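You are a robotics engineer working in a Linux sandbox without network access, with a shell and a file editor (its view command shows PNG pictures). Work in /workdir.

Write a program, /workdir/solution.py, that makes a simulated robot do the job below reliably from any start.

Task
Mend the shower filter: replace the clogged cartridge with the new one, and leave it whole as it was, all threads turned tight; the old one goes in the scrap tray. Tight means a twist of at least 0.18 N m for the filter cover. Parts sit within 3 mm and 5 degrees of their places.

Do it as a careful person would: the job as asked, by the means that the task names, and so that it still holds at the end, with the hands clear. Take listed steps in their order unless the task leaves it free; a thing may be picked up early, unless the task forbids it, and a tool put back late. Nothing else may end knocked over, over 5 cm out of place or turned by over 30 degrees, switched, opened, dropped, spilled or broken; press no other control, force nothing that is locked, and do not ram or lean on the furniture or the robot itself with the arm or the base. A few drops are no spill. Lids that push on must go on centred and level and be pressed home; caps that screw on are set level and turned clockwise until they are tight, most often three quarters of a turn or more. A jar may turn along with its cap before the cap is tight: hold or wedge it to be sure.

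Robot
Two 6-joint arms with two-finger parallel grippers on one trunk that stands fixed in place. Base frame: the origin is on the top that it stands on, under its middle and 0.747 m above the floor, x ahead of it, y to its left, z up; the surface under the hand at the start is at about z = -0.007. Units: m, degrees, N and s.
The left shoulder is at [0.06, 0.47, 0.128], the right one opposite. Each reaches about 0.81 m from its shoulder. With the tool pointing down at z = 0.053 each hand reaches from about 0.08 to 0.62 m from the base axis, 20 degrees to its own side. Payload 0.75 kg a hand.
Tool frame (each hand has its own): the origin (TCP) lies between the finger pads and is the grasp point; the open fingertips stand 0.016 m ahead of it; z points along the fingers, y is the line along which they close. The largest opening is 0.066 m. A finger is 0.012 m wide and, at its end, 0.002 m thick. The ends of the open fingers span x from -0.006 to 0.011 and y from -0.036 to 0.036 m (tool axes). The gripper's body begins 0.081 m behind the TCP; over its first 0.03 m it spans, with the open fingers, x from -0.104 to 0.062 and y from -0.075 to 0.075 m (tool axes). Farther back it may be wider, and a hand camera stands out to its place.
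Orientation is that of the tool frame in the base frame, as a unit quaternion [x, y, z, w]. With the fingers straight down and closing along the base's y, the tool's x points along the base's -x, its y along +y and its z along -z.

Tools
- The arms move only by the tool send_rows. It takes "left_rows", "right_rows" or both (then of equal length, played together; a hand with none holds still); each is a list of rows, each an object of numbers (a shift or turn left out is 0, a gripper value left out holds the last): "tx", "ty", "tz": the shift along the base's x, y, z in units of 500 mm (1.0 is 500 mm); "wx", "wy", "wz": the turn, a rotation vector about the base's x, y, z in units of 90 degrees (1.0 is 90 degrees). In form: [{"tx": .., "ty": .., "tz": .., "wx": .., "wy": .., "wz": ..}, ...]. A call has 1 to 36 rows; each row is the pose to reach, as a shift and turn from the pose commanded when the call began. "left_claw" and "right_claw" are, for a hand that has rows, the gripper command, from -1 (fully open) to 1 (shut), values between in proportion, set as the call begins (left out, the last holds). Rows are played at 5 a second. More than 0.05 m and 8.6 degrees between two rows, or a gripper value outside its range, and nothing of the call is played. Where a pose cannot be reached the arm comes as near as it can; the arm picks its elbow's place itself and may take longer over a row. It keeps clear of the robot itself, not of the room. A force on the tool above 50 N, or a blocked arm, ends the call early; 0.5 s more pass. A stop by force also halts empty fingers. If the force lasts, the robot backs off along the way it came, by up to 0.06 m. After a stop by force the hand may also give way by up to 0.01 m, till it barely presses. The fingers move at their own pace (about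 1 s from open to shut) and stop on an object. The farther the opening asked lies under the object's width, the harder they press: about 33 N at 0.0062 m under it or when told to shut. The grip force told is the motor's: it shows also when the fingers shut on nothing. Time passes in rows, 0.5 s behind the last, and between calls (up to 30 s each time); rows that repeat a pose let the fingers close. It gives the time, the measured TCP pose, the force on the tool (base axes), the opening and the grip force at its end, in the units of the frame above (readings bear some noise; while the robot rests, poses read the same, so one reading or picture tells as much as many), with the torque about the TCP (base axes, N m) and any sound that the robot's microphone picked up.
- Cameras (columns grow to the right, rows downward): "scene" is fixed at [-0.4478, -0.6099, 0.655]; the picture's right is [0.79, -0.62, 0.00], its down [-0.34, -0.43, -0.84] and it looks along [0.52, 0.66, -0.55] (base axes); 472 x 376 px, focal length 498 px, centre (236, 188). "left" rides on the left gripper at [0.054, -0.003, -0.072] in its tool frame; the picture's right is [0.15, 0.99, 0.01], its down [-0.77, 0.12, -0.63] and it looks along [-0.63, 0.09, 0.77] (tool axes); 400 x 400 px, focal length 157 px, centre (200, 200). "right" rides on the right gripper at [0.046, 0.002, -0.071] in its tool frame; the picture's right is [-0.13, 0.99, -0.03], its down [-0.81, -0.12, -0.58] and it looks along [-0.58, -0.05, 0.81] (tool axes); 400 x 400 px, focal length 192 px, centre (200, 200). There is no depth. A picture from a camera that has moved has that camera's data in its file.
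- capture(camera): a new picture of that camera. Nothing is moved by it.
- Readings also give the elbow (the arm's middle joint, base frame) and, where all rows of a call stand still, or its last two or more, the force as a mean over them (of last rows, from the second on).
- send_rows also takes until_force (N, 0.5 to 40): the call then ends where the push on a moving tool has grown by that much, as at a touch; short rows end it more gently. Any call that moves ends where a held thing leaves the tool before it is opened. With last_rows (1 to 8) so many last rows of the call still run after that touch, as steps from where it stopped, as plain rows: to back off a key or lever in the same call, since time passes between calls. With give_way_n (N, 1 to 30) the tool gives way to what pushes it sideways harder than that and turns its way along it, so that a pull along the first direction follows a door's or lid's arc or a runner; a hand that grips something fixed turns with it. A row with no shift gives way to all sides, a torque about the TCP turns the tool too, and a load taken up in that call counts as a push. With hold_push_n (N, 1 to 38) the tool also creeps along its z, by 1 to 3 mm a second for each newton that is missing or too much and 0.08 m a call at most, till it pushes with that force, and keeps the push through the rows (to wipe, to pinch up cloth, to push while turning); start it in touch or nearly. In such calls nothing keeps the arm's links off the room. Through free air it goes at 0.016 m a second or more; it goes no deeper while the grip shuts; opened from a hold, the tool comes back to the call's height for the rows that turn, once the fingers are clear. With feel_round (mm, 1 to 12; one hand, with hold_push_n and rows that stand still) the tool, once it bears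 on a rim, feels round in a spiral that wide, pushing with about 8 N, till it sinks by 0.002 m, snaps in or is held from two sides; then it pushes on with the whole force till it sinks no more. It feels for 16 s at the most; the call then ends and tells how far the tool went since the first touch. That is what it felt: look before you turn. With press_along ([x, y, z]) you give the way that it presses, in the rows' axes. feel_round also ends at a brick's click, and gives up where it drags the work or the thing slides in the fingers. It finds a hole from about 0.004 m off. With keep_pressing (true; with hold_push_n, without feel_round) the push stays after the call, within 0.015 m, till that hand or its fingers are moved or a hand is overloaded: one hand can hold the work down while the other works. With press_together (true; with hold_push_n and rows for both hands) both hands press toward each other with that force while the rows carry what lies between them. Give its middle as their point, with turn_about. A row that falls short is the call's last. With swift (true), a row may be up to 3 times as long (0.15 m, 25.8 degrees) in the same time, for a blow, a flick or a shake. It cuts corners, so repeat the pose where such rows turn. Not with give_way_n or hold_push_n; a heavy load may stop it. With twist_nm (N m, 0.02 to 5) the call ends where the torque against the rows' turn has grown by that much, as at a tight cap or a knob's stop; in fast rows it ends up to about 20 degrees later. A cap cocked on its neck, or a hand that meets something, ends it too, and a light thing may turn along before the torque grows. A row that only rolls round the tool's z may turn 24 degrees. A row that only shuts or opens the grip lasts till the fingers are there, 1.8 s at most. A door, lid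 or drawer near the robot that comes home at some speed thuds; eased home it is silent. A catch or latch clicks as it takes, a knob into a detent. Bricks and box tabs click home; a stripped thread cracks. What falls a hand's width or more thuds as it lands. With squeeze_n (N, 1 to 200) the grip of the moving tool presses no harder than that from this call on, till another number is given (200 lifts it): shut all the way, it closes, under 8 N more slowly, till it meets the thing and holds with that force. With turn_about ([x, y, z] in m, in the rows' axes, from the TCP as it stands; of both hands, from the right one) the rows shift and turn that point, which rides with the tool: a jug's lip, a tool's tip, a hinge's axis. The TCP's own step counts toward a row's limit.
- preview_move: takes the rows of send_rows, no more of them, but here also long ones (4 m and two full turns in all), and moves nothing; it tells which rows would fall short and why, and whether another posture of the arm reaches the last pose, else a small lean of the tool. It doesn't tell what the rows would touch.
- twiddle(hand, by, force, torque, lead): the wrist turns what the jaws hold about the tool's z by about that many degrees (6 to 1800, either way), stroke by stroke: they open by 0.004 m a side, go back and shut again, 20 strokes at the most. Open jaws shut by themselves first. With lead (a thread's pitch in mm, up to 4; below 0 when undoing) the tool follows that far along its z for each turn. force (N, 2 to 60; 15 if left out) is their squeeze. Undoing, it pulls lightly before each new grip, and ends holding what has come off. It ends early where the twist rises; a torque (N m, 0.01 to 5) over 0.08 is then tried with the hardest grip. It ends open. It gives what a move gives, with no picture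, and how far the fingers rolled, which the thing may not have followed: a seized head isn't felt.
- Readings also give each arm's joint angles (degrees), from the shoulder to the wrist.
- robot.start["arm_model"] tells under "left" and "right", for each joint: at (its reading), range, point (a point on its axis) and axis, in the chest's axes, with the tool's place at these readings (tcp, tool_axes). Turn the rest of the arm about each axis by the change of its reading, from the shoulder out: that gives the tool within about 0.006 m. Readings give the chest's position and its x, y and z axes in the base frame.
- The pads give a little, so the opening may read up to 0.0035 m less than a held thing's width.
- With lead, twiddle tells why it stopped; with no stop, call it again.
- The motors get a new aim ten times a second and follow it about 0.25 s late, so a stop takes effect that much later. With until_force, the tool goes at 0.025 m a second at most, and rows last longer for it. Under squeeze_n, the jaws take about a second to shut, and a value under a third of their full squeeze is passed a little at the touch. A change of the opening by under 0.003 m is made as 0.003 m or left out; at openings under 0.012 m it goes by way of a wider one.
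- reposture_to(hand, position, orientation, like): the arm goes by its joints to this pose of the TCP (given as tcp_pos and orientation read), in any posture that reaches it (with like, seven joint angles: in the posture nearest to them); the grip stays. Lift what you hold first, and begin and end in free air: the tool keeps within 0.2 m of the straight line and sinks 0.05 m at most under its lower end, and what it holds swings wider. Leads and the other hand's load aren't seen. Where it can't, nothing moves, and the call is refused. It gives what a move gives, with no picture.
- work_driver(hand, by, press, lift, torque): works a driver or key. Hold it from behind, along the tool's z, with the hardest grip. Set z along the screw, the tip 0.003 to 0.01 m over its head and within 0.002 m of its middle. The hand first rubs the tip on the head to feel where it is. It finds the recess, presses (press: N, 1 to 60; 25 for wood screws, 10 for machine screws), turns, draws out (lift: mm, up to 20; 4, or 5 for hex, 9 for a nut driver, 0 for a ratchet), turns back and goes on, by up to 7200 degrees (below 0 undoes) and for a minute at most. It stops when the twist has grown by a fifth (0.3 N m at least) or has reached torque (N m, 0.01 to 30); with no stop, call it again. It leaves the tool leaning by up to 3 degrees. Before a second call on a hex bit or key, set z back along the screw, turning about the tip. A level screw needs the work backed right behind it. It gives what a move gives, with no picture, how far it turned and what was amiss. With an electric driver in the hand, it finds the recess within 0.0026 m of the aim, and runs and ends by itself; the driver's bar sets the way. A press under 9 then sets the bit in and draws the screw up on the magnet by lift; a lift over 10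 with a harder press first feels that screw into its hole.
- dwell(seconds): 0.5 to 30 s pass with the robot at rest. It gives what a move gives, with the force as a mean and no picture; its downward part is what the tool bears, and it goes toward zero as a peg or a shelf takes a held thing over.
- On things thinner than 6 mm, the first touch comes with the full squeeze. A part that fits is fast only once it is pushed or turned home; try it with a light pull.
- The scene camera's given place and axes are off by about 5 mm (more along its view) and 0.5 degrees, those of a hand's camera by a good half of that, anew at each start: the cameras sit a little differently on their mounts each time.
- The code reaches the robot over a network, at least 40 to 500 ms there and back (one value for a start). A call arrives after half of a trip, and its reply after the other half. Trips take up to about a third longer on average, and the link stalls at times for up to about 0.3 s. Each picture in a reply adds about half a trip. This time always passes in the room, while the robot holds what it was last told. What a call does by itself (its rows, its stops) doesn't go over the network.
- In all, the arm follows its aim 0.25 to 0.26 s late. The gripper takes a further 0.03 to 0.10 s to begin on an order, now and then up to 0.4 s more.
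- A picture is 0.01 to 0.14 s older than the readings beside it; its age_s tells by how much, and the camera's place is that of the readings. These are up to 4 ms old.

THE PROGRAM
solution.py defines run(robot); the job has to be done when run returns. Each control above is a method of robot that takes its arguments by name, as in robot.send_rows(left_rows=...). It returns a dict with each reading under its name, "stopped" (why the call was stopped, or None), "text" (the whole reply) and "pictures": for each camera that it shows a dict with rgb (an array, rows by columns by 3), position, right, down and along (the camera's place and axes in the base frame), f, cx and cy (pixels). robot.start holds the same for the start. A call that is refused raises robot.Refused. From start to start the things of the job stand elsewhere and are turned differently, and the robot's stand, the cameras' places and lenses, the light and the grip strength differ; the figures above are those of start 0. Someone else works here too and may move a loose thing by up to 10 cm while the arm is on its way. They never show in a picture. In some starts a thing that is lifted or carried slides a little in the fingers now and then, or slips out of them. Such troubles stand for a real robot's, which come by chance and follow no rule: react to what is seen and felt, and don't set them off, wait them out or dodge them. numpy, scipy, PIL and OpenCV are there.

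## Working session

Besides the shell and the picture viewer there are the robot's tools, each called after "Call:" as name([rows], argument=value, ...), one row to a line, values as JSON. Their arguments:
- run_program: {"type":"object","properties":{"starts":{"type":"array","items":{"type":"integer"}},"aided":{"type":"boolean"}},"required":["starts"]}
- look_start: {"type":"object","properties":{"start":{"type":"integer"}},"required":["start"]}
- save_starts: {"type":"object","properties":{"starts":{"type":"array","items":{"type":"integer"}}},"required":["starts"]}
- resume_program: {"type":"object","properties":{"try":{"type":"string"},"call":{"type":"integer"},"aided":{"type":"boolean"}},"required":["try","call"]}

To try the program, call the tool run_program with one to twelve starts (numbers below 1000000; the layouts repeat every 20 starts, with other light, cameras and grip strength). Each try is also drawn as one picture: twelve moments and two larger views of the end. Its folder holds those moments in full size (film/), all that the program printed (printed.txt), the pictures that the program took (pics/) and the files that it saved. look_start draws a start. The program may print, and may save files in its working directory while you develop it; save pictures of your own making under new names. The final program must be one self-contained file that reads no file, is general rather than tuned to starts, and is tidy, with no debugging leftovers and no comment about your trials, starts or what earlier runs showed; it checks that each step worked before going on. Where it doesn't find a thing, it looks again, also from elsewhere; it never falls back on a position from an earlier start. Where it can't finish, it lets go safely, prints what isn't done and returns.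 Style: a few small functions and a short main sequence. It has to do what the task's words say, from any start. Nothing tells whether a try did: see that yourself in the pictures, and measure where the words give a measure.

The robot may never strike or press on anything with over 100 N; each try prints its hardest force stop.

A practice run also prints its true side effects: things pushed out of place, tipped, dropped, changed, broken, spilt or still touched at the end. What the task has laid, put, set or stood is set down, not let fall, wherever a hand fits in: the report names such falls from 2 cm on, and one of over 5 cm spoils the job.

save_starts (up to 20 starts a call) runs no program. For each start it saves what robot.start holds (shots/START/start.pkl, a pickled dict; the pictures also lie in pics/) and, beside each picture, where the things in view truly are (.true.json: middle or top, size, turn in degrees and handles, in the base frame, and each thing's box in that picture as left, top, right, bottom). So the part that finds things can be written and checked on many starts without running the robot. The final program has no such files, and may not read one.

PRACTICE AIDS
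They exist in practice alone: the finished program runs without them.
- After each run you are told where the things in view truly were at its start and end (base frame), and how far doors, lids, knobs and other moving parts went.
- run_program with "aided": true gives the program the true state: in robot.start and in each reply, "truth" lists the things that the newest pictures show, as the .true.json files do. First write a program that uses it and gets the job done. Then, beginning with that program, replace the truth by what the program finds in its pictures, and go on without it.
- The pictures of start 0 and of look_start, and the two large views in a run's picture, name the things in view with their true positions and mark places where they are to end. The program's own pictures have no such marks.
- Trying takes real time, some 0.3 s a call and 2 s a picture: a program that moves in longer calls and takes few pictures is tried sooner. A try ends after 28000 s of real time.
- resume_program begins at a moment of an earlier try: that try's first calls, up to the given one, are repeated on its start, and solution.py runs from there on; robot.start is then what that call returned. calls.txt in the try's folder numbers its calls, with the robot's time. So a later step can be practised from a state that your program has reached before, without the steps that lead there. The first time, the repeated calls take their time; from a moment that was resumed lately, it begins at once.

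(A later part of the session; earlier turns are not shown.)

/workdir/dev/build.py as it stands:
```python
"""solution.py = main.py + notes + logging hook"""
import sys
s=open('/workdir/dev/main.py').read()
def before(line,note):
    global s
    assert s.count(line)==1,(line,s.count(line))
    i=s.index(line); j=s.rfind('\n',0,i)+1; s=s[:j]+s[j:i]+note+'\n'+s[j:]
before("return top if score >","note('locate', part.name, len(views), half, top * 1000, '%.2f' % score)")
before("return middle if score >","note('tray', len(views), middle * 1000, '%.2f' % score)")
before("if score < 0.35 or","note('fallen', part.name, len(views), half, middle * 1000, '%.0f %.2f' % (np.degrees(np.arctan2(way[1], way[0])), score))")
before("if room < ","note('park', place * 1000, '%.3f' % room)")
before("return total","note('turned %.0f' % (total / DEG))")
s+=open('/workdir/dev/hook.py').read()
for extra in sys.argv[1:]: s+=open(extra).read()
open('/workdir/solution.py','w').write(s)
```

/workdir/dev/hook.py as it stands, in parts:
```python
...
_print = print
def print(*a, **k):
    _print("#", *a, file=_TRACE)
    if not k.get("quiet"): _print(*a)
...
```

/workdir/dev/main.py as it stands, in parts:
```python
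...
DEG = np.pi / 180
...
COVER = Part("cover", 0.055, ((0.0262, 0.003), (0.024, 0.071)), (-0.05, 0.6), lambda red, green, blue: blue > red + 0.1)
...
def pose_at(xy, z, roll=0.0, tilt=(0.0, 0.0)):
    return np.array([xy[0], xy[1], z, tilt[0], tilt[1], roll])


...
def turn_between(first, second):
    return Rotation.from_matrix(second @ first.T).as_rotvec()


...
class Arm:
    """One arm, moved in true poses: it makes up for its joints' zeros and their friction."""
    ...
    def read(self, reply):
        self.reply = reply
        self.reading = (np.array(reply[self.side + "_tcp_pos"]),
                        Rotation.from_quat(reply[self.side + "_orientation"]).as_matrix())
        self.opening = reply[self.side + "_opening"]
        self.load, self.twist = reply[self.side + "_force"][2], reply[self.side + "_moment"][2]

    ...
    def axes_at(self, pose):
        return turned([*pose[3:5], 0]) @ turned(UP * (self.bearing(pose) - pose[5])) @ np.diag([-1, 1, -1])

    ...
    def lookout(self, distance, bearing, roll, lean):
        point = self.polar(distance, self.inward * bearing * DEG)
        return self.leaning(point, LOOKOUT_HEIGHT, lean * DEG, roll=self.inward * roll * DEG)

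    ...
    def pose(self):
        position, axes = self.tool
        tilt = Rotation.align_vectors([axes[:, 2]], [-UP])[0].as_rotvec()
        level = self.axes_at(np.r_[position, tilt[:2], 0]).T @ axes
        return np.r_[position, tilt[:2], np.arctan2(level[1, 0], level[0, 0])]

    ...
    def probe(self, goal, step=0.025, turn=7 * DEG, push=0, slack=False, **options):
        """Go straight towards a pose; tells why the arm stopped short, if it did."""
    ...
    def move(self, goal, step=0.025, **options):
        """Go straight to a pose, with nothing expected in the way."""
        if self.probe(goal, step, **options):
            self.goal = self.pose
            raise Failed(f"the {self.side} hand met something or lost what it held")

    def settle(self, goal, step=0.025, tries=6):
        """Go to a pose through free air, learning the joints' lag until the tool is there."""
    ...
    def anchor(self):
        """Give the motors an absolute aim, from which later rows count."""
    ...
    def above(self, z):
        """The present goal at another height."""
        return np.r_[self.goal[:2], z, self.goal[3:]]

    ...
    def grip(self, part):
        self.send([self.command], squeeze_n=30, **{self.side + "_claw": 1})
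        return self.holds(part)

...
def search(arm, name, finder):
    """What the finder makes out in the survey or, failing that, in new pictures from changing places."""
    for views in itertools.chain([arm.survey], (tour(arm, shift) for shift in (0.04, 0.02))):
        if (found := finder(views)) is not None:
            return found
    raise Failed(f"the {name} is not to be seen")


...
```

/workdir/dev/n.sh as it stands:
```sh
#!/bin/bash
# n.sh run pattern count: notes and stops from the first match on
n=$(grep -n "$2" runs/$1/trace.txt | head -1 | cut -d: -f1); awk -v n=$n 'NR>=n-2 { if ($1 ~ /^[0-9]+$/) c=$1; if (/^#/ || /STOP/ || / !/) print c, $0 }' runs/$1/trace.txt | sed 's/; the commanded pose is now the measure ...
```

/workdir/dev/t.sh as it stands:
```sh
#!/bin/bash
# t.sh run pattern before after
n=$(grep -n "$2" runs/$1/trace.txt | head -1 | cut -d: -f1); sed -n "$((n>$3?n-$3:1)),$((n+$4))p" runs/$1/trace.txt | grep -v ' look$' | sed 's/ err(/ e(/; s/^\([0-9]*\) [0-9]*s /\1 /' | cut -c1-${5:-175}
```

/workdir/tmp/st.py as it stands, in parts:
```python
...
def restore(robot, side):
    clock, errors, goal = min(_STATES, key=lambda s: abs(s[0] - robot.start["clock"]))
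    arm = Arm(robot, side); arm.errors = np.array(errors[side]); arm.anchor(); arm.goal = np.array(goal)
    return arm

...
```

```bash
cd /workdir && dev/t.sh 028_start21 "STOP" 8 22 260; echo; dev/t.sh 028_start22 "Trying again" 12 8 260
```

```text
76 r empt/remove_cover/unscrew/regrip/probe at(138.5,-85.6,130.1 r7) e(0.0,0.9,-0.1,0.3,0.2,-133.2) F(-0,0,-1) Mz0.02 op65.9
77 r empt/remove_cover/unscrew/regrip/probe at(138.8,-86.1,129.8 r140) e(0.3,0.4,-0.3,0.1,-0.1,-0.2) F(2,7,2) Mz-0.03 op65.9
78 r tempt/remove_cover/unscrew/regrip/grip at(138.6,-86.1,129.8 r140) e(0.1,0.4,-0.3,0.1,-0.1,-0.1) F(2,4,0) Mz0.00 op57.5
79 r attempt/remove_cover/unscrew/probe at(139.1,-86.2,131.2 r1) e(0.6,0.3,0.1,0.3,0.3,0.7) F(2,6,-4) Mz-0.03 op57.5 cov(149,-89,110 y68 t0)
80 r attempt/remove_cover/unscrew/probe at(139.0,-86.0,136.1 r-140) e(0.5,0.5,3.7,0.4,-0.0,0.2) F(0,-1,-5) Mz-0.06 op57.5 cov(149,-89,114 y-151 t1)
81 r attempt/remove_cover/unscrew/probe at(138.5,-88.1,139.6 r-140) e(-0.0,-1.6,-2.6,0.2,0.0,0.1) F(0,1,-7) Mz-0.03 op57.5 cov(149,-91,118 y-151 t1)
82 r attempt/remove_cover/unscrew/probe at(138.2,-88.4,149.5 r-140) e(-0.3,-1.9,-2.6,0.2,0.2,0.2) F(-0,1,-6) Mz0.00 op57.5 cov(149,-92,128 y-151 t1)
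83 r anchor moved [ 0.1  0.2 -0. ]  !heard: thud
84 r attempt/remove_cover/lift/probe at(139.5,-87.4,254.7 r-140) e(1.0,-0.9,-2.9,-0.2,-0.1,-0.3) F(1,3,1) Mz0.00 op0.0 cov(149,-89,111 y-151 t0) STOP stopped in row 19 (right hand): the held thing left the tool; the commanded pose is now the measured one
# Trying again: the right hand met something or lost what it held.
85 r attempt/let_go/release/probe at(139.5,-87.4,254.7 r-140) e(0.0,0.0,0.0,0.0,0.0,0.0) F(1,2,0) Mz0.01 op0.0
86 r attempt/let_go/release at(139.7,-87.0,254.7 r-140) e(0.2,0.4,0.0,0.1,0.1,-0.0) F(2,7,4) Mz0.02 op65.5
87 r attempt/let_go/withdraw/probe at(139.6,-87.5,254.7 r-140) e(0.1,-0.1,0.0,-0.0,0.1,-0.0) F(-3,-10,-5) Mz0.04 op65.5
88 r attempt/let_go/withdraw/probe at(155.2,-300.4,328.4 r-4) e(0.2,5.1,-1.6,0.0,0.0,-3.7) F(2,4,5) Mz0.02 op65.5
89 r attempt/let_go/withdraw/probe at(155.4,-305.3,330.0 r-0) e(0.4,0.2,-0.0,0.0,-0.1,-0.4) F(2,6,4) Mz-0.01 op65.5
90 r attempt/let_go/withdraw/probe at(232.0,-367.6,328.6 r1) e(-1.2,2.4,-1.4,-0.2,-0.2,0.6) F(-4,-2,-5) Mz0.03 op65.5
# park [   8.5 -206.5    7.7] 0.079
91 r attempt/remove_cover/grip_cover/probe at(137.8,-87.1,226.8 r140) e(-0.7,-0.6,-0.8,0.1,-0.0,0.3) F(-2,-9,-5) Mz0.02 op65.5
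92 r t/remove_cover/grip_cover/settle/probe at(137.3,-85.9,181.8 r140) e(-1.2,0.6,-0.8,0.1,0.0,0.3) F(0,1,4) Mz-0.06 op65.5
93 r t/remove_cover/grip_cover/settle/probe at(137.3,-86.0,180.9 r140) e(-1.2,0.5,-1.7,-0.1,0.1,-0.2) F(-2,-8,-4) Mz-0.07 op65.5
94 r t/remove_cover/grip_cover/settle/probe at(137.4,-86.6,181.1 r140) e(-1.1,-0.1,-1.6,-0.3,0.0,-0.1) F(1,2,-6) Mz0.02 op65.5
95 r t/remove_cover/grip_cover/settle/probe at(138.7,-87.0,182.5 r140) e(0.2,-0.5,-0.2,-0.3,0.0,-0.1) F(-0,1,-6) Mz0.01 op65.5
96 r t/remove_cover/grip_cover/settle/probe at(139.5,-87.8,129.3 r140) e(1.0,-1.3,1.6,0.4,0.0,0.4) F(1,2,4) Mz-0.04 op65.5
97 r t/remove_cover/grip_cover/settle/probe at(139.7,-87.8,126.6 r140) e(1.2,-1.3,-1.1,-0.2,-0.1,0.1) F(-1,-9,-2) Mz0.00 op65.5
98 r attempt/remove_cover/grip_cover/grip at(139.7,-87.5,126.6 r140) e(1.2,-1.0,-1.1,-0.4,-0.0,-0.2) F(-2,-11,-0) Mz0.04 op58.6
99 r anchor moved [-2.2 -0.9 -0.1] 
100 r attempt/remove_cover/unscrew/probe at(105.0,-103.8,127.1 r57) e(-33.5,-17.3,-0.7,-4.6,2.9,56.7) F(-2,-3,1) Mz-0.16 op33.8 cov(149,-89,111 y-158 t0) STOP stopped in row 16 (right hand): the arm was blocked; the commanded pose is now the measured one
# Trying again: the right hand met something or lost what it held.
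101 r attempt/let_go/lower/probe at(104.8,-103.9,127.1 r57) e(-0.2,-0.0,3.0,0.1,-0.1,0.1) F(0,2,14) Mz-0.14 op33.6
102 r attempt/let_go/lower/probe at(104.8,-103.8,127.1 r57) e(-0.2,0.1,3.0,0.1,-0.1,0.3) F(-1,2,17) Mz-0.14 op33.6
103 r anchor moved [ 0.1  0.  -0. ] 

344 r anchor moved [0. 0. 0.]  !right hand out of reach, approached as far as the arm can: row 1 (row 1: the arm would meet the robot's body; short by 0.022 m and 5.0 degrees)
345 r r/pick/take/take_standing/settle/probe at(-60.1,-112.7,170.3 r-6) e(-0.6,1.3,53.7,-0.8,-0.2,-21.0) F(2,-6,0) Mz0.00 op65.7 !right hand out of reach, approached as far as the arm can: row 1 (row 1: the arm would meet the robot's body; short by 0.022 m and
# locate cover 1 0.04 [ -59.5 -114.    91.7] 0.71
347 r r/pick/take/take_standing/settle/probe at(-57.8,-122.8,34.7 r19) e(1.7,-8.8,-26.9,-1.2,-1.1,4.4) F(-1,2,4) Mz-0.04 op65.7
348 r anchor moved [ 2.7 -3.4 -7.9]  !right hand out of reach, approached as far as the arm can: row 1 (row 1: the arm would meet the robot's body; short by 0.021 m and 2.0 degrees)
349 r r/pick/take/take_standing/settle/probe at(-54.5,-126.7,26.7 r21) e(5.0,-12.7,-35.0,-1.6,-1.6,5.8) F(0,1,4) Mz0.05 op65.7
350 r anchor moved [ 1.3 -0.5 -4. ]  !right hand out of reach, approached as far as the arm can: row 1 (row 1: the arm would meet the robot's body; short by 0.019 m and 2.0 degrees)
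351 r r/pick/take/take_standing/settle/probe at(-51.4,-127.0,22.1 r22) e(8.1,-13.0,-39.5,-1.7,-1.3,6.8) F(-3,3,13) Mz0.17 op65.7 cov(-66,-113,47 y130 t1)
352 r fit_cover/pick/take/take_standing/grip at(-55.3,-127.3,22.9 r23) e(4.2,-13.3,-38.8,-1.6,-1.1,7.5) F(-4,3,12) Mz0.01 op51.3 cov(-65,-113,48 y132 t2)
353 r anchor moved [ 0.1 -0.3 -0.2]  !right hand out of reach, approached as far as the arm can: row 1 (row 1: the arm would meet the robot's body; short by 0.021 m and 2.0 degrees)
354 r attempt/refit_cover/pick/lift/probe at(-55.2,-127.6,22.7 r23) e(4.3,-13.6,-230.9,-1.4,-0.8,8.0) F(-1,1,17) Mz0.20 op51.3
# Trying again: row 1 steps farther than a row can; nothing moved.
355 r anchor moved [0.1 0.8 0. ]  !right hand out of reach, approached as far as the arm can: row 1 (row 1: the arm would meet the robot's body; short by 0.016 m and 4.0 degrees)
356 r attempt/let_go/lower/probe at(-55.7,-123.7,22.3 r24) e(3.8,-9.7,2.6,-0.2,-0.1,8.5) F(-1,2,18) Mz0.22 op51.3 cov(-65,-110,48 y131 t2)
357 r anchor moved [ 0.2  0.1 -0.2]  !right hand out of reach, approached as far as the arm can: row 1 (row 1: the arm would meet the robot's body; short by 0.018 m and 5.0 degrees)
358 r attempt/let_go/lower/probe at(-55.7,-123.2,21.9 r23) e(3.8,-9.2,2.5,0.5,0.3,8.3) F(-1,1,19) Mz0.29 op51.3 cov(-65,-108,47 y131 t1)
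359 r attempt/let_go/release/probe at(-57.4,-116.7,21.9 r17) e(2.1,-2.7,0.0,0.4,0.4,1.7) F(3,-11,15) Mz0.05 op51.3 cov(-69,-102,47 y138 t1)
360 r attempt/let_go/release at(-57.1,-116.0,21.0 r17) e(2.4,-2.0,-0.9,0.2,0.2,1.9) F(2,-8,13) Mz-0.05 op65.9 cov(-68,-101,47 y138 t0)
361 r anchor moved [ 1.3 -0.7 -2.8]  !right hand out of reach, approached as far as the arm can: row 1 (row 1: the arm would meet the robot's body; short by 0.017 m and 1.0 degrees)
362 r attempt/let_go/withdraw/probe at(-54.7,-119.0,21.0 r18) e(4.8,-5.0,-219.0,-0.5,-0.4,3.1) F(-1,1,12) Mz0.12 op65.9
```

```bash
cd /workdir && grep -n "^#" runs/028_start21/trace.txt | head -5 | cut -c1-200; awk '$1>=58 && $1<=75' runs/028_start21/trace.txt | grep -v look | cut -c1-200; echo; awk '$1>=103' runs/028_start21/trace.txt | cut -c1-300; echo; dev/n.sh 028_start22 "park" 30 200
```

```text
1:#  new(169,-316,52 y-59 t0) cov(149,-89,106 y10 t0) old(149,-89,96 y-92 t0) tray(227,209,14 y-86 t0)
50:# locate filter 9 0.32 [140.  -86.  146.7] 0.64
59:# locate filter 4 0.08 [138.5 -86.5 147.7] 0.57
65:# park [   8.5 -206.5    7.7] 0.079
89:# Trying again: the right hand met something or lost what it held.
58 99s r attempt/let_go/release at(139.4,-84.8,233.5 r110) err(-0.6,1.2,-0.2,0.5,-0.2,0.4) F(0,2,-0) Mz0.04 op65.9
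59 100s r attempt/let_go/withdraw/probe at(139.1,-87.3,237.6 r110) err(-0.9,-1.3,-2.4,-0.3,0.1,-0.1) F(-2,-10,-7) Mz-0.02 op65.9
60 104s r attempt/let_go/withdraw/probe at(151.8,-304.3,328.8 r1) err(-3.2,1.2,-1.2,-0.4,0.1,1.0) F(0,2,-2) Mz0.02 op65.9
61 106s r attempt/let_go/withdraw/probe at(232.0,-367.8,328.3 r0) err(-1.2,2.2,-1.7,-0.2,0.2,0.2) F(-5,-2,-6) Mz0.02 op65.9
62 110s r attempt/remove_cover/grip_cover/probe at(136.2,-88.8,226.5 r141) err(-2.3,-2.3,-1.2,-0.0,0.0,0.5) F(-2,-10,-5) Mz0.02 op65.9
63 112s r t/remove_cover/grip_cover/settle/probe at(137.6,-84.1,185.6 r140) err(-0.9,2.4,2.9,0.5,-0.3,0.1) F(2,0,4) Mz-0.03 op65.9
64 112s r t/remove_cover/grip_cover/settle/probe at(136.9,-84.8,182.4 r140) err(-1.6,1.7,-0.2,0.4,0.0,0.1) F(-0,1,3) Mz-0.03 op65.9
65 114s r t/remove_cover/grip_cover/settle/probe at(137.3,-86.2,181.0 r140) err(-1.2,0.3,-1.7,-0.1,0.2,0.0) F(-1,-2,1) Mz0.02 op65.9
66 114s r t/remove_cover/grip_cover/settle/probe at(137.9,-87.4,180.7 r140) err(-0.6,-0.9,-2.0,-0.6,0.2,-0.2) F(-2,-4,-2) Mz-0.01 op65.9
67 116s r t/remove_cover/grip_cover/settle/probe at(138.2,-86.7,182.1 r140) err(-0.3,-0.2,-0.6,0.0,0.1,0.0) F(1,2,-5) Mz0.03 op65.9
68 117s r t/remove_cover/grip_cover/settle/probe at(139.3,-85.9,129.8 r140) err(0.8,0.6,2.2,0.1,-0.1,0.3) F(-0,2,5) Mz-0.02 op65.9
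69 118s r t/remove_cover/grip_cover/settle/probe at(140.1,-86.1,128.2 r140) err(1.6,0.4,0.5,0.2,-0.2,-0.0) F(0,1,4) Mz-0.06 op65.9
70 120s r attempt/remove_cover/grip_cover/grip at(138.9,-86.3,127.9 r140) err(0.4,0.2,0.2,0.2,0.0,-0.3) F(1,7,11) Mz0.00 op58.2
71 125s r attempt/remove_cover/unscrew/probe at(138.9,-86.0,128.9 r1) err(0.4,0.5,-0.1,0.3,0.4,1.0) F(-2,-10,-4) Mz-0.09 op58.2 cov(149,-89,107 y149 t0)
72 130s r attempt/remove_cover/unscrew/probe at(138.7,-86.2,130.1 r-139) err(0.2,0.3,-0.0,0.1,0.3,0.6) F(-1,-6,3) Mz-0.04 op58.2 cov(149,-89,108 y-71 t0)
73 131s r attempt/remove_cover/unscrew/probe at(138.8,-86.3,130.2 r-139) err(0.3,0.2,-5.9,0.1,0.3,0.5) F(2,4,-18) Mz0.00 op58.2
74 132s r ove_cover/unscrew/regrip/release/probe at(138.7,-86.3,130.2 r-139) err(0.2,0.2,-0.0,0.1,0.2,0.7) F(2,10,4) Mz-0.09 op58.2
75 133s r pt/remove_cover/unscrew/regrip/release at(138.8,-86.3,130.2 r-140) err(0.3,0.2,-0.0,0.1,0.2,0.2) F(2,7,0) Mz-0.02 op65.9

103 r anchor moved [ 0.1  0.  -0. ] 
104 197s r attempt/let_go/release/probe at(94.4,-105.8,128.1 r58) err(-10.6,-2.0,1.0,-0.7,0.5,1.3) F(0,2,-1) Mz-0.02 op0.0 cov(149,-89,110 y158 t0) STOP stopped in row 1 (right hand): the held thing left the tool; the commanded pose is now the measured one

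61 # park [ 7. -136.5 3.7] 0.120
108 # tray 9 [176. 236.5 18.7] 0.75
116 # locate old 4 0.08 [201.5 -71. 145.7] 0.79
124 # locate old 4 0.08 [201. -71. 145.7] 0.81
128 # locate old 1 0.04 [201.5 -70.5 145.7] 0.87
146 # tray 2 [176. 239.5 18.7] 0.74
181 # locate new 9 0.32 [ 122. -238. 103.7] 0.92
189 # locate new 4 0.08 [ 122. -238.5 102.7] 0.94
193 # locate new 1 0.04 [ 122. -238. 102.7] 0.91
237 # locate new 4 0.04 [196.5 -77. 143.7] 0.91
250 # locate cover 4 0.08 [ 5.5 -136. 92.7] 0.69
256 # locate cover 1 0.04 [ -8. -147.5 92.7] 0.09
279 # fallen cover 9 0.42 [ -62. -112. 31.2] 130 0.60
284 284 r anchor moved [0. 0. 0.] !right hand out of reach, approached as far as the arm can: row 16 (row 16: the arm would meet the robot's body; short by 0.001 m and 9.0 degrees)
285 285 464s r ck/take/inspect/look_from/settle/probe at(-61.9,-110.5,190.2 r-9) F(-3,8,1) Mz0.05 op65.9 !right hand out of reach, approached as far as the arm can: row 16 (row 16: the arm would meet 
287 287 r anchor moved [0. 0. 0.] !right hand out of reach, approached as far as the arm can: row 1 (row 1: the arm would meet the robot's body; short by 0.011 m and 7.0 degrees)
288 288 465s r ck/take/inspect/look_from/settle/probe at(-61.9,-110.5,190.2 r-9) F(-2,8,1) Mz0.01 op65.9 !right hand out of reach, approached as far as the arm can: row 1 (row 1: the arm would meet th
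289 # locate cover 4 0.08 [ -59. -114.5 93.7] 0.68
290 290 r anchor moved [0. 0. 0.] !right hand out of reach, approached as far as the arm can: row 1 (row 1: the arm would meet the robot's body; short by 0.003 m and 7.0 degrees)
291 291 471s r it_cover/pick/take/take_standing/probe at(-61.9,-110.5,190.2 r-9) F(-2,8,2) Mz0.04 op65.9 !right hand out of reach, approached as far as the arm can: row 1 (row 1: the arm would meet th
292 292 r anchor moved [0. 0. 0.] !right hand out of reach, approached as far as the arm can: row 1 (row 1: the arm would meet the robot's body; short by 0.016 m and 7.0 degrees)
293 293 472s r r/pick/take/take_standing/settle/probe at(-61.9,-110.5,190.2 r-9) F(-3,9,2) Mz0.01 op65.9 !right hand out of reach, approached as far as the arm can: row 1 (row 1: the arm would meet th
294 294 r anchor moved [0. 0. 0.] !right hand out of reach, approached as far as the arm can: row 1 (row 1: the arm would meet the robot's body; short by 0.019 m and 8.0 degrees)
295 295 473s r r/pick/take/take_standing/settle/probe at(-61.9,-110.5,190.2 r-9) F(-3,8,3) Mz0.02 op65.9 !right hand out of reach, approached as far as the arm can: row 1 (row 1: the arm would meet th
296 296 r anchor moved [0. 0. 0.] !right hand out of reach, approached as far as the arm can: row 1 (row 1: the arm would meet the robot's body; short by 0.021 m and 8.0 degrees)
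297 297 474s r r/pick/take/take_standing/settle/probe at(-61.9,-110.5,190.2 r-9) F(-3,8,2) Mz0.04 op65.9 !right hand out of reach, approached as far as the arm can: row 1 (row 1: the arm would meet th
298 298 r anchor moved [0. 0. 0.] !right hand out of reach, approached as far as the arm can: row 1 (row 1: the arm would meet the robot's body; short by 0.024 m and 8.0 degrees)
299 299 475s r r/pick/take/take_standing/settle/probe at(-61.9,-110.5,190.2 r-9) F(-3,8,2) Mz0.08 op65.9 !right hand out of reach, approached as far as the arm can: row 1 (row 1: the arm would meet th
300 300 r anchor moved [0. 0. 0.] !right hand out of reach, approached as far as the arm can: row 1 (row 1: the arm would meet the robot's body; short by 0.013 m and 4.0 degrees)
301 301 476s r r/pick/take/take_standing/settle/probe at(-61.9,-110.5,190.2 r-9) F(-2,8,1) Mz0.05 op65.9 !right hand out of reach, approached as far as the arm can: row 1 (row 1: the arm would meet th
```

View /workdir/runs/028_start21/film.png

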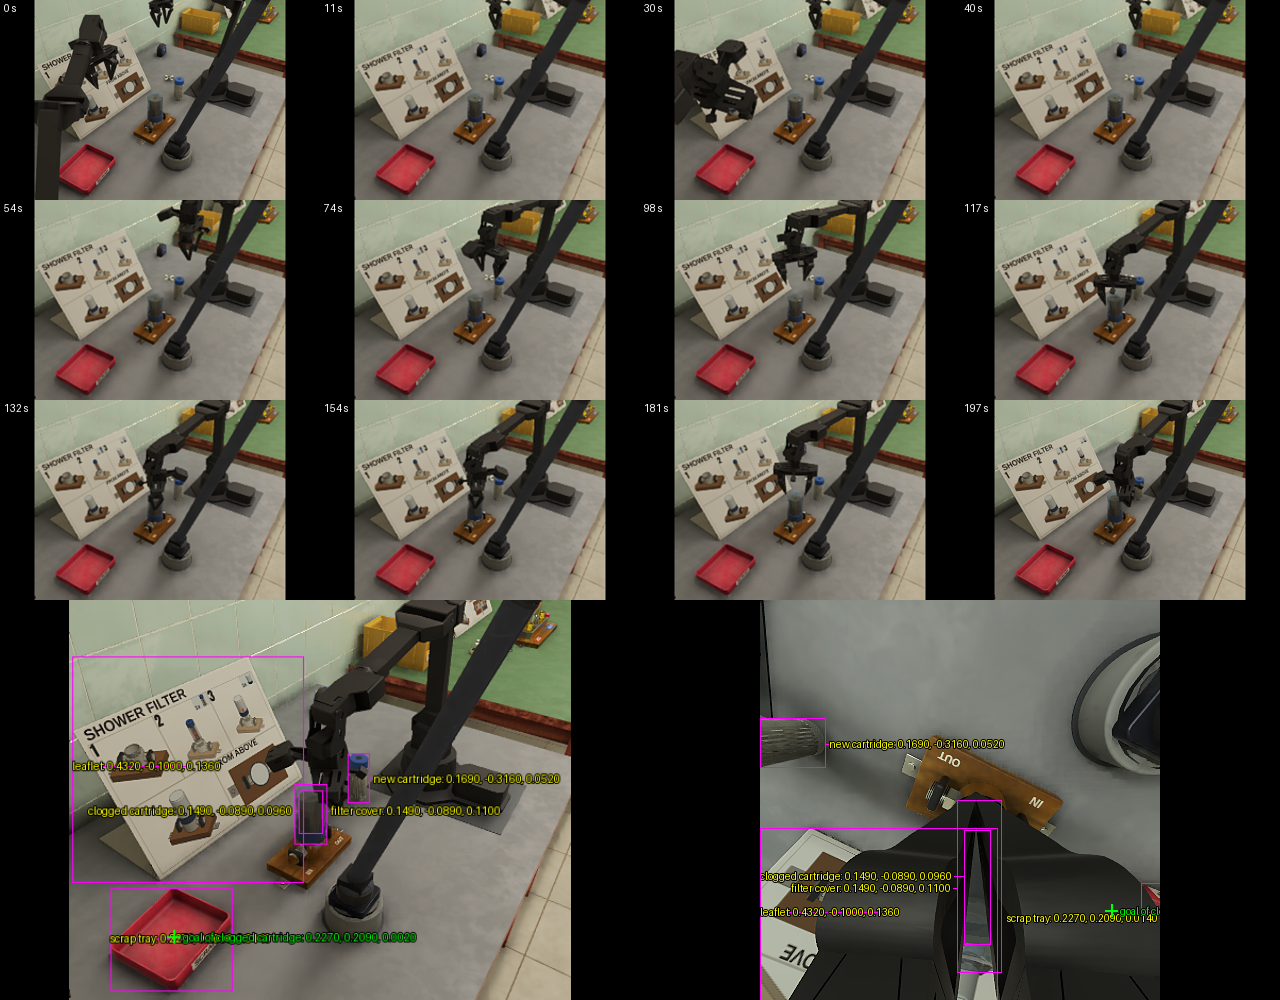

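```bash
cd /workdir && dev/t.sh 024_start21 "STOP" 4 26 200; sed -n 98,106p runs/028_start21/calls.txt | cut -c1-400; ls runs/028_start21
```

```text
186 r ttempt/seat_new/pick/take/settle/probe at(162.2,-311.3,74.8 r-15) e(0.2,1.7,0.1,0.1,0.1,0.1) F(-2,-6,-2) Mz0.00 op65.9
187 r ttempt/seat_new/pick/take/settle/probe at(161.9,-311.5,75.0 r-15) e(-0.1,1.5,0.3,0.4,-0.1,0.5) F(4,6,2) Mz0.05 op65.9
188 r attempt/seat_new/pick/take/grip at(162.0,-311.8,74.9 r-14) e(0.0,1.2,0.2,0.5,-0.1,0.5) F(3,3,0) Mz0.04 op42.0
189 r anchor moved [-0.1  0.   0. ] 
190 r attempt/seat_new/pick/lift/probe at(163.0,-313.4,146.5 r-15) e(1.0,-0.4,-109.1,0.5,0.0,-0.1) F(0,1,-0) Mz-0.04 op0.0 new(169,-319,52 y-66 t0) STOP stopped in row 13 (right hand): the held thing 
# Trying again: the right hand met something or lost what it held.
191 r attempt/let_go/release/probe at(163.0,-313.5,146.5 r-15) e(0.0,-0.1,0.0,0.0,0.0,-0.0) F(-0,1,-3) Mz0.02 op0.0
192 r attempt/let_go/release at(162.6,-313.4,146.6 r-15) e(-0.4,-0.0,0.0,0.0,0.0,-0.2) F(3,4,-0) Mz-0.01 op65.9
193 r attempt/let_go/withdraw/probe at(164.4,-314.0,240.3 r-15) e(1.5,-0.6,0.3,0.1,-0.0,-0.3) F(-2,-4,-7) Mz0.04 op65.9
194 r attempt/let_go/withdraw/probe at(155.1,-305.3,330.0 r-0) e(0.1,0.2,-0.0,-0.1,-0.1,-0.3) F(-2,-4,-8) Mz0.02 op65.9
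195 r attempt/let_go/withdraw/probe at(232.3,-370.0,330.4 r0) e(-0.9,0.0,0.4,-0.3,0.1,0.2) F(-5,-2,-7) Mz0.05 op65.9
# locate new cartridge 9 0.32 [ 162.  -312.   105.7] 0.91
196 r eat_new/pick/take/inspect/settle/probe at(147.2,-336.6,193.1 r-1) e(0.4,-1.1,2.4,-0.0,-0.0,-0.5) F(4,5,5) Mz0.00 op65.9
198 r eat_new/pick/take/inspect/settle/probe at(162.1,-311.6,191.2 r-110) e(0.1,0.4,0.5,0.3,-0.1,-0.1) F(-2,-4,-5) Mz0.01 op65.9
200 r eat_new/pick/take/inspect/settle/probe at(162.2,-311.2,191.5 r-0) e(0.2,0.8,0.9,-0.0,-0.3,-0.3) F(-2,-2,-4) Mz0.01 op65.9
202 r eat_new/pick/take/inspect/settle/probe at(161.8,-313.0,188.2 r110) e(-0.2,-1.0,-2.4,-0.6,0.3,-0.1) F(1,2,5) Mz-0.01 op65.9
# locate new cartridge 4 0.04 [ 162.  -316.   104.7] 0.89
204 r attempt/seat_new/pick/take/probe at(162.8,-316.2,174.9 r30) e(0.8,-0.2,0.2,0.3,-0.2,0.0) F(2,3,4) Mz-0.02 op65.9
205 r ttempt/seat_new/pick/take/settle/probe at(161.2,-314.6,131.7 r31) e(-0.8,1.4,2.0,0.0,-0.1,0.7) F(1,-1,4) Mz-0.04 op65.9
206 r ttempt/seat_new/pick/take/settle/probe at(161.9,-314.9,130.4 r30) e(-0.1,1.1,0.7,0.0,0.1,0.1) F(-1,-0,5) Mz-0.04 op65.9
207 r ttempt/seat_new/pick/take/settle/probe at(162.4,-317.1,129.4 r30) e(0.4,-1.1,-0.3,-0.1,0.1,-0.4) F(3,7,3) Mz-0.01 op65.9
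208 r ttempt/seat_new/pick/take/settle/probe at(162.4,-317.1,129.4 r29) e(0.4,-1.1,-0.3,0.1,0.1,-0.5) F(3,5,2) Mz0.03 op65.9
209 r ttempt/seat_new/pick/take/settle/probe at(162.6,-316.6,129.3 r30) e(0.6,-0.6,-0.4,0.2,0.0,-0.3) F(3,3,4) Mz-0.02 op65.9
# locate new cartridge 1 0.04 [ 161.5 -316.   104.7] 0.87
211 r ttempt/seat_new/pick/take/settle/probe at(161.4,-316.2,74.2 r30) e(-0.6,-0.2,-0.5,0.0,-0.3,0.4) F(0,1,5) Mz-0.01 op65.9
212 r attempt/seat_new/pick/take/grip at(161.4,-316.2,74.0 r30) e(-0.6,-0.2,-0.7,0.0,-0.3,0.4) F(1,2,4) Mz-0.01 op42.2
98 187.7 s send_rows
99 191.6 s send_rows
100 192.5 s reposture_to
101 193.4 s send_rows
102 194.4 s send_rows
103 196.1 s send_rows
104 197.0 s reposture_to
calls.txt
film
film.png
log.pkl
pics
printed.txt
solution.py
trace.txt
```

```bash
cd /workdir && cat dev/state.py; grep -c "out of reach" runs/02[4-8]_*/trace.txt | grep -v ":0"; grep -h "out of reach" runs/02[4-6]_*/trace.txt | grep -v anchor | sed 's/err([^)]*)//' | cut -c1-330 | head; python3 - <<'E'
import glob,re
for f in sorted(glob.glob('/workdir/runs/0[12]*/trace.txt')):
    t=open(f).read(); out=[]
    for nm in ('new','tray'):
        prev=None
        for l in t.split('\n'):
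            m=re.search(nm+r'\((-?\d+),(-?\d+),(-?\d+)',l)
            if m:
                p=list(map(int,m.groups()))
                if prev and abs(p[2]-prev[2])<2 and p[2]<60 and abs(p[0]-prev[0])+abs(p[1]-prev[1])>20: out.append((nm,prev,p,l.split()[0]))
                prev=p
    if out: print(f[14:-10],out)
E
```

```text
"""prints code that restores calibration for resumed runs: state.py run..."""
import sys,pickle,numpy as np
rows=[]
for run,call in zip(sys.argv[1::2],sys.argv[2::2]):
    L=pickle.load(open('/workdir/runs/%s/log.pkl'%run,'rb')); er={}
    for e in L:
        if e[0]=='send' and e[1]<=int(call): er[e[2]]=e[7].round(6).tolist(); goal=e[8].round(5).tolist(); clock=e[4]['clock']
    rows.append((clock,er,goal))
print('''
_STATES = %r
def restore(robot, side):
    clock, errors, goal = min(_STATES, key=lambda s: abs(s[0] - robot.start["clock"]))
    arm = Arm(robot, side); arm.errors = np.array(errors[side]); arm.anchor(); arm.goal = np.array(goal)
    return arm
'''%rows)
runs/027_start21/trace.txt:1
runs/028_start22/trace.txt:63
013_start16 [('tray', [312, 51, 14], [433, -100, 14], '180')]
027_start36 [('new', [301, -279, 16], [348, -287, 16], '197')]
027_start45 [('new', [411, -235, 12], [373, -382, 12], '193')]
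028_start36 [('new', [312, -284, 16], [345, -297, 16], '194')]
028_start45 [('tray', [385, 210, 8], [463, 166, 8], '157')]
028_start47 [('tray', [315, 187, 12], [303, 172, 12], '143')]
```

```bash
cd /workdir && dev/n.sh 028_start45 DROP 24 260; echo; dev/n.sh 028_start47 DROP 14 200
```

```text
 # tray 2 [384. 215.5 18. ] 0.59
155 # DROP old 0.9
157 157 262s l empt/scrap_old/put_in_tray/put/release at(384.4,215.1,250.1 r-30) F(2,-2,-2) Mz-0.08 op65.6 old(471,108,16 y93 t90) tray(463,166,8 y-87 t0) !heard: thud
158 # Trying again: the old slipped out of the fingers.
163 # tray 9 [387. 212.5 18. ] 0.78
171 # locate old 4 0.08 [309. -37.5 130. ] 0.24
190 # fallen old 9 0.42 [486. 104. 23.] 5 0.68
198 # locate old 4 0.08 [494. 42.5 118. ] 0.17
198 # fallen old 4 0.06 [478. 104. 23.] 5 0.67
229 229 l anchor moved [ 0.1 -2. -0.5] !heard: thud
230 230 382s l old/put_in_tray/look_from/settle/probe at(465.6,114.4,122.5 r-40) F(12,-12,4) Mz-0.03 op41.8 old(446,125,16 y-93 t90) tray(451,183,8 y-93 t0) STOP stopped in row 3 (left hand): the force on the tool passed its limit at 63 N (the readings are fro
230 # Trying again: the left hand met something or lost what it held.
264 # tray 9 [384. 212.5 18. ] 0.81
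272 # locate old 4 0.08 [317.5 -25.5 135. ] 0.27
291 # fallen old 9 0.42 [464. 90. 23.] 175 0.63
299 # locate old 4 0.08 [412.5 116.5 112. ] 0.17
299 # fallen old 4 0.06 [462. 90. 23.] 175 0.58
329 329 l anchor moved [ 0.3 -0.3 1.1] !heard: thud, thud
330 330 525s l old/put_in_tray/look_from/settle/probe at(452.8,103.1,130.8 r-32) F(11,-10,5) Mz0.00 op42.2 old(437,111,16 y82 t90) tray(451,164,8 y-101 t0) STOP stopped in row 3 (left hand): the force on the tool passed its limit at 63 N (the readings are from
346 # Not done: old into the tray, new cartridge in, cover on and tight (the left hand met something or lost what it held).

 # tray 2 [322.5 189. 10.3] 0.74
141 # DROP old 0.3
143 143 266s l empt/scrap_old/put_in_tray/put/release at(323.8,187.2,249.2 r-15) F(-1,4,-4) Mz-0.09 op65.9 old(262,138,36 y-33 t69) tray(303,172,12 y-102 t0) !heard: thud
144 # Trying again: the old slipped out of the fingers.
149 # tray 9 [328.5 186. 10.3] 0.87
157 # locate old 4 0.08 [193.5 -19. 151.3] 0.24
176 # fallen old 9 0.42 [270. 106. 15.3] 150 0.34
176 # locate old 9 0.4 [ 375. -305. 75.3] 0.35
194 # fallen old 9 0.42 [280. 104. 15.3] 0 0.33
194 # locate old 9 0.4 [212.5 -77.5 75.3] 0.38
212 # fallen old 9 0.42 [280. 104. 15.3] 0 0.33
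212 # locate old 9 0.4 [210. -75. 75.3] 0.41
219 # locate new 9 0.32 [ 234. -238. 95.3] 0.92
227 # locate new 4 0.08 [ 234.5 -237.5 96.3] 0.93
```

```bash
cd /workdir && awk '$1>=199 && $1<=201 || $1>=222 && $1<=232' runs/028_start45/trace.txt | cut -c1-520
```

```text
199 346s l /scrap_old/pick/take/take_fallen/probe at(477.7,105.6,163.3 r-33) err(-0.3,1.6,3.2,-0.6,-0.6,13.5) F(-15,13,-6) Mz0.04 op66.0
200 347s l /scrap_old/pick/take/take_fallen/probe at(478.5,104.7,159.1 r-46) err(0.5,0.7,-1.0,-0.1,0.1,0.1) F(4,-3,0) Mz-0.04 op66.0
201 349s l old/pick/take/take_fallen/settle/probe at(478.5,104.4,82.9 r-46) err(0.5,0.4,-0.1,-0.1,0.1,-0.2) F(18,-15,0) Mz0.01 op66.0
222 366s l _old/pick/take/take_fallen/lower/probe at(478.2,103.8,13.9 r-46) err(0.2,-0.2,0.4,-0.1,-0.1,0.1) F(1,-1,3) Mz0.01 op66.0
223 367s l _old/pick/take/take_fallen/lower/probe at(478.2,103.8,13.4 r-46) err(0.2,-0.2,2.5,-0.1,-0.1,0.1) F(5,-4,9) Mz0.01 op66.0 tray(464,166,8 y-87 t0)
224 367s l _old/pick/take/take_fallen/lower/probe at(478.3,103.6,13.3 r-46) err(0.3,-0.4,3.0,-0.2,-0.3,0.1) F(7,-7,15) Mz0.02 op66.0
225 368s l /scrap_old/pick/take/take_fallen/probe at(478.0,103.9,13.5 r-46) err(0.0,-0.1,-1.9,0.2,0.0,0.1) F(-5,5,1) Mz0.02 op66.0
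226 374s l t/scrap_old/pick/take/take_fallen/grip at(477.9,104.4,13.5 r-46) err(-0.1,0.4,-1.9,0.2,0.1,0.1) F(-12,10,-2) Mz-0.02 op42.2 old(471,106,16 y94 t90) tray(463,164,8 y-86 t0)
227 379s l attempt/scrap_old/pick/lift/probe at(477.5,103.7,133.1 r-46) err(-0.5,-0.3,-27.0,0.2,0.2,-0.0) F(-8,7,-4) Mz-0.02 op42.2 old(471,105,136 y93 t90) tray(462,163,128 y-86 t0)
228 380s l attempt/scrap_old/pick/lift/probe at(477.1,104.5,156.1 r-46) err(-0.9,0.5,-4.0,0.1,0.3,-0.0) F(-16,14,-9) Mz0.03 op42.2 old(470,105,159 y93 t90) tray(462,163,151 y-86 t0)
229 l anchor moved [ 0.1 -2.  -0.5]  !heard: thud
230 382s l old/put_in_tray/look_from/settle/probe at(465.6,114.4,122.5 r-40) err(78.6,-98.1,-130.5,16.5,-6.9,-39.6) F(12,-12,4) Mz-0.03 op41.8 old(446,125,16 y-93 t90) tray(451,183,8 y-93 t0) STOP stopped in row 3 (left hand): the force on the tool passed its limit at 63 N (the readings are from after the stop); the commanded pose is now the measured one
231 383s l attempt/let_go/lower/probe at(466.1,114.5,120.0 r-40) err(0.5,0.1,0.6,-0.1,0.0,-0.1) F(18,-16,3) Mz0.00 op41.8
232 384s l attempt/let_go/lower/probe at(465.9,114.5,116.8 r-40) err(0.3,0.1,-0.2,-0.1,0.0,-0.1) F(20,-16,3) Mz-0.06 op41.8
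```

```bash
cd /workdir && python3 dev/state.py 028_start21 97 > tmp/st.py && cat >> tmp/st.py <<'E'
def _run(robot):
    arm = restore(robot, "right"); seat = np.array([0.1385, -0.0865, 0.1477])
    arm.move(pose_at(seat, seat[2] - 0.02, 0)); arm.settle(arm.goal)
    arm.grip(COVER)
    for r in (-5, -10, -15, -20, -25, 0, 10, 20, 40, 60, 30, 0, -10, -20, -30, -40):
        arm.probe(pose_at(seat, arm.pose[2], r * DEG))
    for k in range(5):
        arm.probe(arm.above(arm.pose[2] + 0.004))
E
python3 dev/build.py tmp/st.py
```

```text
(no output)
```

Call:
resume_program(try="028_start21", call=97, aided=true)

```text
start 21: the program ran to its end; ended at 220 s after 26 calls; force stops 0; side effects: sf cover is still touched; picture: runs/029_start21/film.png
truly, at the start (base frame, m): new cartridge middle [0.169, -0.316, 0.052], turned -59.0 degrees; filter cover middle [0.149, -0.089, 0.106], turned 10.0 degrees; clogged cartridge middle [0.149, -0.089, 0.096], turned -92.0 degrees; scrap top [0.227, 0.209, 0.002], turned -86.0 degrees; leaflet middle [0.432, -0.1, 0.136], turned -95.0 degrees; cross handle middle [0.29, -0.434, 0.008], turned -19.0 degrees; scrap tray middle [0.227, 0.209, 0.014], turned -86.0 degrees; tape measure middle [0.471, -0.65, 0.032], turned -83.0 degrees
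truly, at the end (base frame, m): new cartridge middle [0.169, -0.316, 0.052], turned -59.0 degrees; filter cover middle [0.148, -0.088, 0.119], turned -125.0 degrees; clogged cartridge middle [0.149, -0.089, 0.096], turned -92.0 degrees; scrap top [0.227, 0.209, 0.002], turned -86.0 degrees; leaflet middle [0.432, -0.1, 0.136], turned -95.0 degrees; scrap tray middle [0.227, 0.209, 0.014], turned -86.0 degrees
```

```bash
cd /workdir && cat runs/029_*/trace.txt | cut -c1-220
```

```text
#  new(169,-316,52 y-59 t0) cov(149,-89,111 y-151 t0) old(149,-89,96 y-92 t0) tray(227,209,14 y-86 t0)
1 r anchor moved [-0.  0.  0.] 
2 192s r probe at(138.7,-87.5,128.8 r0) err(0.2,-1.0,1.1,0.1,0.1,0.3) F(0,-1,-7) Mz-0.02 op65.5
3 193s r settle/probe at(139.1,-87.5,128.7 r-0) err(0.6,-1.0,1.0,-0.1,-0.0,-0.1) F(-3,-7,-1) Mz0.00 op65.5
4 194s r settle/probe at(138.6,-86.2,127.7 r-0) err(0.1,0.3,0.0,0.1,-0.0,-0.3) F(-1,-6,-1) Mz-0.03 op65.5
5 195s r grip at(138.7,-86.2,127.6 r-0) err(0.2,0.3,-0.1,0.1,-0.2,-0.2) F(-2,-8,1) Mz0.03 op58.4
6 196s r probe at(138.7,-86.2,127.7 r-3) err(0.2,0.3,0.1,0.1,-0.2,2.3) F(-2,-9,0) Mz-0.34 op58.4 cov(149,-89,111 y-148 t0)
7 197s r probe at(138.9,-87.0,127.9 r-6) err(0.4,-0.5,0.2,-0.1,0.4,4.5) F(-2,-9,1) Mz-0.70 op58.0
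8 198s r probe at(139.2,-86.2,127.8 r-9) err(0.7,0.3,-0.1,-0.1,0.3,5.9) F(-5,-10,-1) Mz-1.02 op57.8
9 200s r probe at(138.7,-85.8,127.9 r-12) err(0.2,0.7,0.1,0.3,0.3,8.5) F(1,16,0) Mz-1.36 op57.8
10 201s r probe at(138.7,-88.3,128.0 r-17) err(0.2,-1.8,0.2,-0.2,0.4,8.3) F(0,8,1) Mz-1.32 op58.2
11 202s r probe at(138.2,-88.2,128.0 r0) err(-0.3,-1.7,-0.0,-0.1,0.2,0.4) F(-0,-8,3) Mz0.03 op58.0 cov(149,-89,110 y-166 t0)
12 203s r probe at(137.9,-88.1,127.9 r10) err(-0.6,-1.6,-0.1,-0.2,0.4,-0.3) F(-2,-14,1) Mz0.06 op58.0 cov(149,-89,110 y-175 t0)
13 204s r probe at(137.3,-87.8,127.8 r20) err(-1.2,-1.3,-0.1,-0.2,0.3,0.1) F(-0,-10,2) Mz0.04 op58.0 cov(149,-89,110 y174 t0)
14 206s r probe at(136.8,-87.3,127.6 r40) err(-1.7,-0.8,-0.2,-0.3,0.2,0.4) F(-3,-14,1) Mz-0.03 op58.0 cov(149,-89,110 y154 t0)
15 207s r probe at(137.0,-86.7,127.4 r60) err(-1.5,-0.2,-0.2,-0.4,0.2,0.1) F(-4,-16,-0) Mz0.09 op58.0 cov(149,-89,110 y135 t0)
16 209s r probe at(137.2,-87.7,127.6 r31) err(-1.3,-1.2,0.2,-0.4,0.2,0.6) F(0,8,3) Mz-0.10 op58.0 cov(149,-89,110 y164 t0)
17 211s r probe at(138.3,-88.0,127.7 r0) err(-0.2,-1.5,0.1,-0.2,0.1,0.4) F(1,8,3) Mz-0.02 op58.0 cov(149,-89,110 y-166 t0)
18 212s r probe at(138.7,-88.1,127.8 r-10) err(0.2,-1.6,0.1,-0.2,0.1,0.2) F(-1,-4,-2) Mz-0.02 op58.0 cov(149,-89,111 y-156 t0)
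19 213s r probe at(139.3,-87.8,128.1 r-20) err(0.8,-1.3,0.3,0.0,0.1,0.0) F(0,-0,-4) Mz-0.03 op58.0 cov(149,-89,111 y-146 t0)
20 214s r probe at(139.2,-87.5,128.2 r-30) err(0.7,-1.0,0.2,-0.1,-0.1,0.4) F(-3,-15,1) Mz-0.01 op58.0 cov(149,-89,111 y-136 t0)
21 215s r probe at(139.5,-87.1,128.3 r-40) err(1.0,-0.6,0.0,-0.3,-0.1,-0.0) F(-2,-12,0) Mz0.02 op58.0 cov(149,-89,111 y-126 t1)
22 216s r probe at(139.3,-87.3,129.3 r-40) err(0.8,-0.8,-3.0,-0.4,-0.0,-0.2) F(0,0,-8) Mz0.04 op58.0 cov(149,-89,112 y-125 t1)
23 217s r probe at(139.2,-86.8,130.7 r-40) err(0.7,-0.3,-2.6,-0.3,0.1,-0.1) F(1,0,-8) Mz0.09 op58.0 cov(148,-89,113 y-125 t1)
24 218s r probe at(139.1,-86.8,132.2 r-40) err(0.6,-0.3,-2.5,-0.4,0.1,0.0) F(1,0,-8) Mz0.05 op58.0 cov(148,-88,115 y-125 t1)
25 219s r probe at(139.2,-86.7,133.4 r-40) err(0.7,-0.2,-2.8,-0.4,0.2,0.0) F(0,1,-8) Mz0.02 op58.0 cov(148,-88,116 y-125 t1)
26 220s r probe at(139.1,-86.7,136.0 r-40) err(0.6,-0.2,-1.4,-0.1,0.1,0.0) F(0,3,-6) Mz0.05 op58.0 cov(148,-88,119 y-125 t0)
```

```bash
cd /workdir && cat > tmp/st.py <<'E'
def _run(robot):
    arm = Arm(robot, "right"); arm.move(arm.above(0.33)); arm.anchor(); arm.move(arm.lookout(0.18, 95, 0, 0))
    first = True
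    for z in (0.06, 0.18, 0.26):
        _print("z", z, "rolls -110 -55 0 55 110; x -0.2..0.15")
        for y in (-0.06, -0.09, -0.12, -0.15, -0.18):
            line = ""
            for x in np.arange(-0.2, 0.151, 0.05):
                for roll in (-110, -55, 0, 55, 110):
                    p = pose_at((x, y), z, roll * DEG)
                    row = np.r_[(p[:3] - arm.command[0]) / 0.5, turn_between(arm.command[1], arm.axes_at(p)) / (90 * DEG)]
                    r = robot.preview_move(right_rows=[dict(zip(("tx", "ty", "tz", "wx", "wy", "wz"), row.tolist()))])
                    if first and "body" in r["text"]: _print(r); first = False
                    line += "X" if "body" in r["text"] else "?" if "short" in r["text"] else "."
                line += " "
            _print("%.2f" % y, line)
    _print(r)
E
python3 dev/build.py tmp/st.py
```

```text
(no output)
```

Call:
run_program(starts=[22], aided=true)

```text
start 22: the program ran to its end; ended at 91 s after 603 calls; force stops 0; side effects: none; picture: runs/030_start22/film.png
truly, at the start (base frame, m): new cartridge middle [0.114, -0.236, 0.051], turned -32.0 degrees; filter cover middle [0.187, -0.073, 0.101], turned 29.0 degrees; clogged cartridge middle [0.187, -0.073, 0.092], turned -77.0 degrees; scrap top [0.167, 0.228, 0.004], turned -65.0 degrees; leaflet middle [0.486, -0.126, 0.124], turned -83.0 degrees; scrap tray middle [0.167, 0.228, 0.016], turned -65.0 degrees; cross handle middle [0.389, -0.41, 0.009], turned 47.0 degrees
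truly, at the end (base frame, m): new cartridge middle [0.114, -0.236, 0.051], turned -32.0 degrees; filter cover middle [0.187, -0.073, 0.101], turned 29.0 degrees; clogged cartridge middle [0.187, -0.073, 0.092], turned -77.0 degrees; scrap top [0.167, 0.228, 0.004], turned -65.0 degrees; leaflet middle [0.486, -0.126, 0.124], turned -83.0 degrees; scrap tray middle [0.167, 0.228, 0.016], turned -65.0 degrees
': 'filter cover', 'centre': [0.187, -0.073, 0.101], 'size': [0.057, 0.057, 0.095], 'yaw': 29.0, 'tilt': 0, 'foot_top_z': [0.054, 0.149]}, {'name': 'clogged cartridge', 'centre': [0.187, -0.073, 0.092], 'size': [0.041, 0.041, 0.102], 'yaw': -77.0, 'tilt': 0, 'foot_top_z': [0.04, 0.143]}, {'name': 'scrap', 'top': [0.167, 0.228, 0.004], 'size': [0.165, 0.112], 'yaw': -65.0}, {'name': 'leaflet', 'centre': [0.486, -0.126, 0.124], 'size': [0.393, 0.18, 0.248], 'yaw': -83.0, 'tilt': 0, 'foot_top_z': [0.0, 0.248]}, {'name': 'scrap tray', 'centre': [0.167, 0.228, 0.016], 'size': [0.171, 0.118, 0.034], 'yaw': -65.0, 'tilt': 0, 'foot_top_z': [0.0, 0.033]}], 'pictures': {}}
-0.06 ..... ...X. ..XX. .XXXX XXXXX XX.X. ..... ..... 
-0.09 ..... ..... ...X. ..XXX X.X.X .X... ..... ..... 
-0.12 ..... ..... ..... ..... ..X.. ..... ..... ..... 
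-0.15 ..... ..... ..... ..... ..... ..... ..... ..... 
-0.18 ..... ..... ..... ..... ..... ..... ..... ..... 
z 0.18 rolls -110 -55 0 55 110; x -0.2..0.15
-0.06 ...X. ...X. XXXXX XXXXX XX.X. .X... ..... ..... 
-0.09 ..... ...X. ..XX. ..X.X ..... ..... ..... ..... 
-0.12 ..... ..... ...X. ..X.. ..... ..... ..... ..... 
-0.15 ..... ..... ..... ..... ..... ..... ..... ..... 
-0.18 ..... ..... ..... ..... ..... ..... ..... ..... 
z 0.26 rolls -110 -55 0 55 110; x -0.2..0.15
-0.06 ...XX .XXX. XXXXX XXXXX .X... ..... ..... ..... 
-0.09 ..... ...X. .XXXX ..X.. ..... ..... ..... ..... 
-0.12 ..... ...X. ..... ..X.. ..... ..... ..... ..... 
-0.15 ..... ..... ..... ..... ..... ..... ..... ..... 
-0.18 ..... ..... ..... ..... ..... ..... ..... ..... 
{'stopped': None, 'text': 'every row is in reach', 'every row is in reach': '', 'truth': [{'name': 'new cartridge', 'centre': [0.114, -0.236, 0.051], 'size': [0.041, 0.041, 0.102], 'yaw': -32.0, 'tilt': 0, 'foot_top_z': [0.0, 0.102]}, {'name': 'filter cover', 'centre': [0.187, -0.073, 0.101], 'size': [0.057, 0.057, 0.095], 'yaw': 29.0, 'tilt': 0, 'foot_top_z': [0.054, 0.149]}, {'name': 'clogged cartridge', 'centre': [0.187, -0.073, 0.092], 'size': [0.041, 0.041, 0.102], 'yaw': -77.0, 'tilt': 0, 'foot_top_z': [0.04, 0.143]}, {'name': 'scrap', 'top': [0.167, 0.228, 0.004], 'size': [0.165, 0.112], 'yaw': -65.0}, {'name': 'leaflet', 'centre': [0.486, -0.126, 0.124], 'size': [0.393, 0.18, 0.248], 'yaw': -83.0, 'tilt': 0, 'foot_top_z': [0.0, 0.248]}, {'name': 'scrap tray', 'centre': [0.167, 0.228, 0.016], 'size': [0.171, 0.118, 0.034], 'yaw': -65.0, 'tilt': 0, 'foot_top_z': [0.0, 0.033]}], 'pictures': {}}
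```

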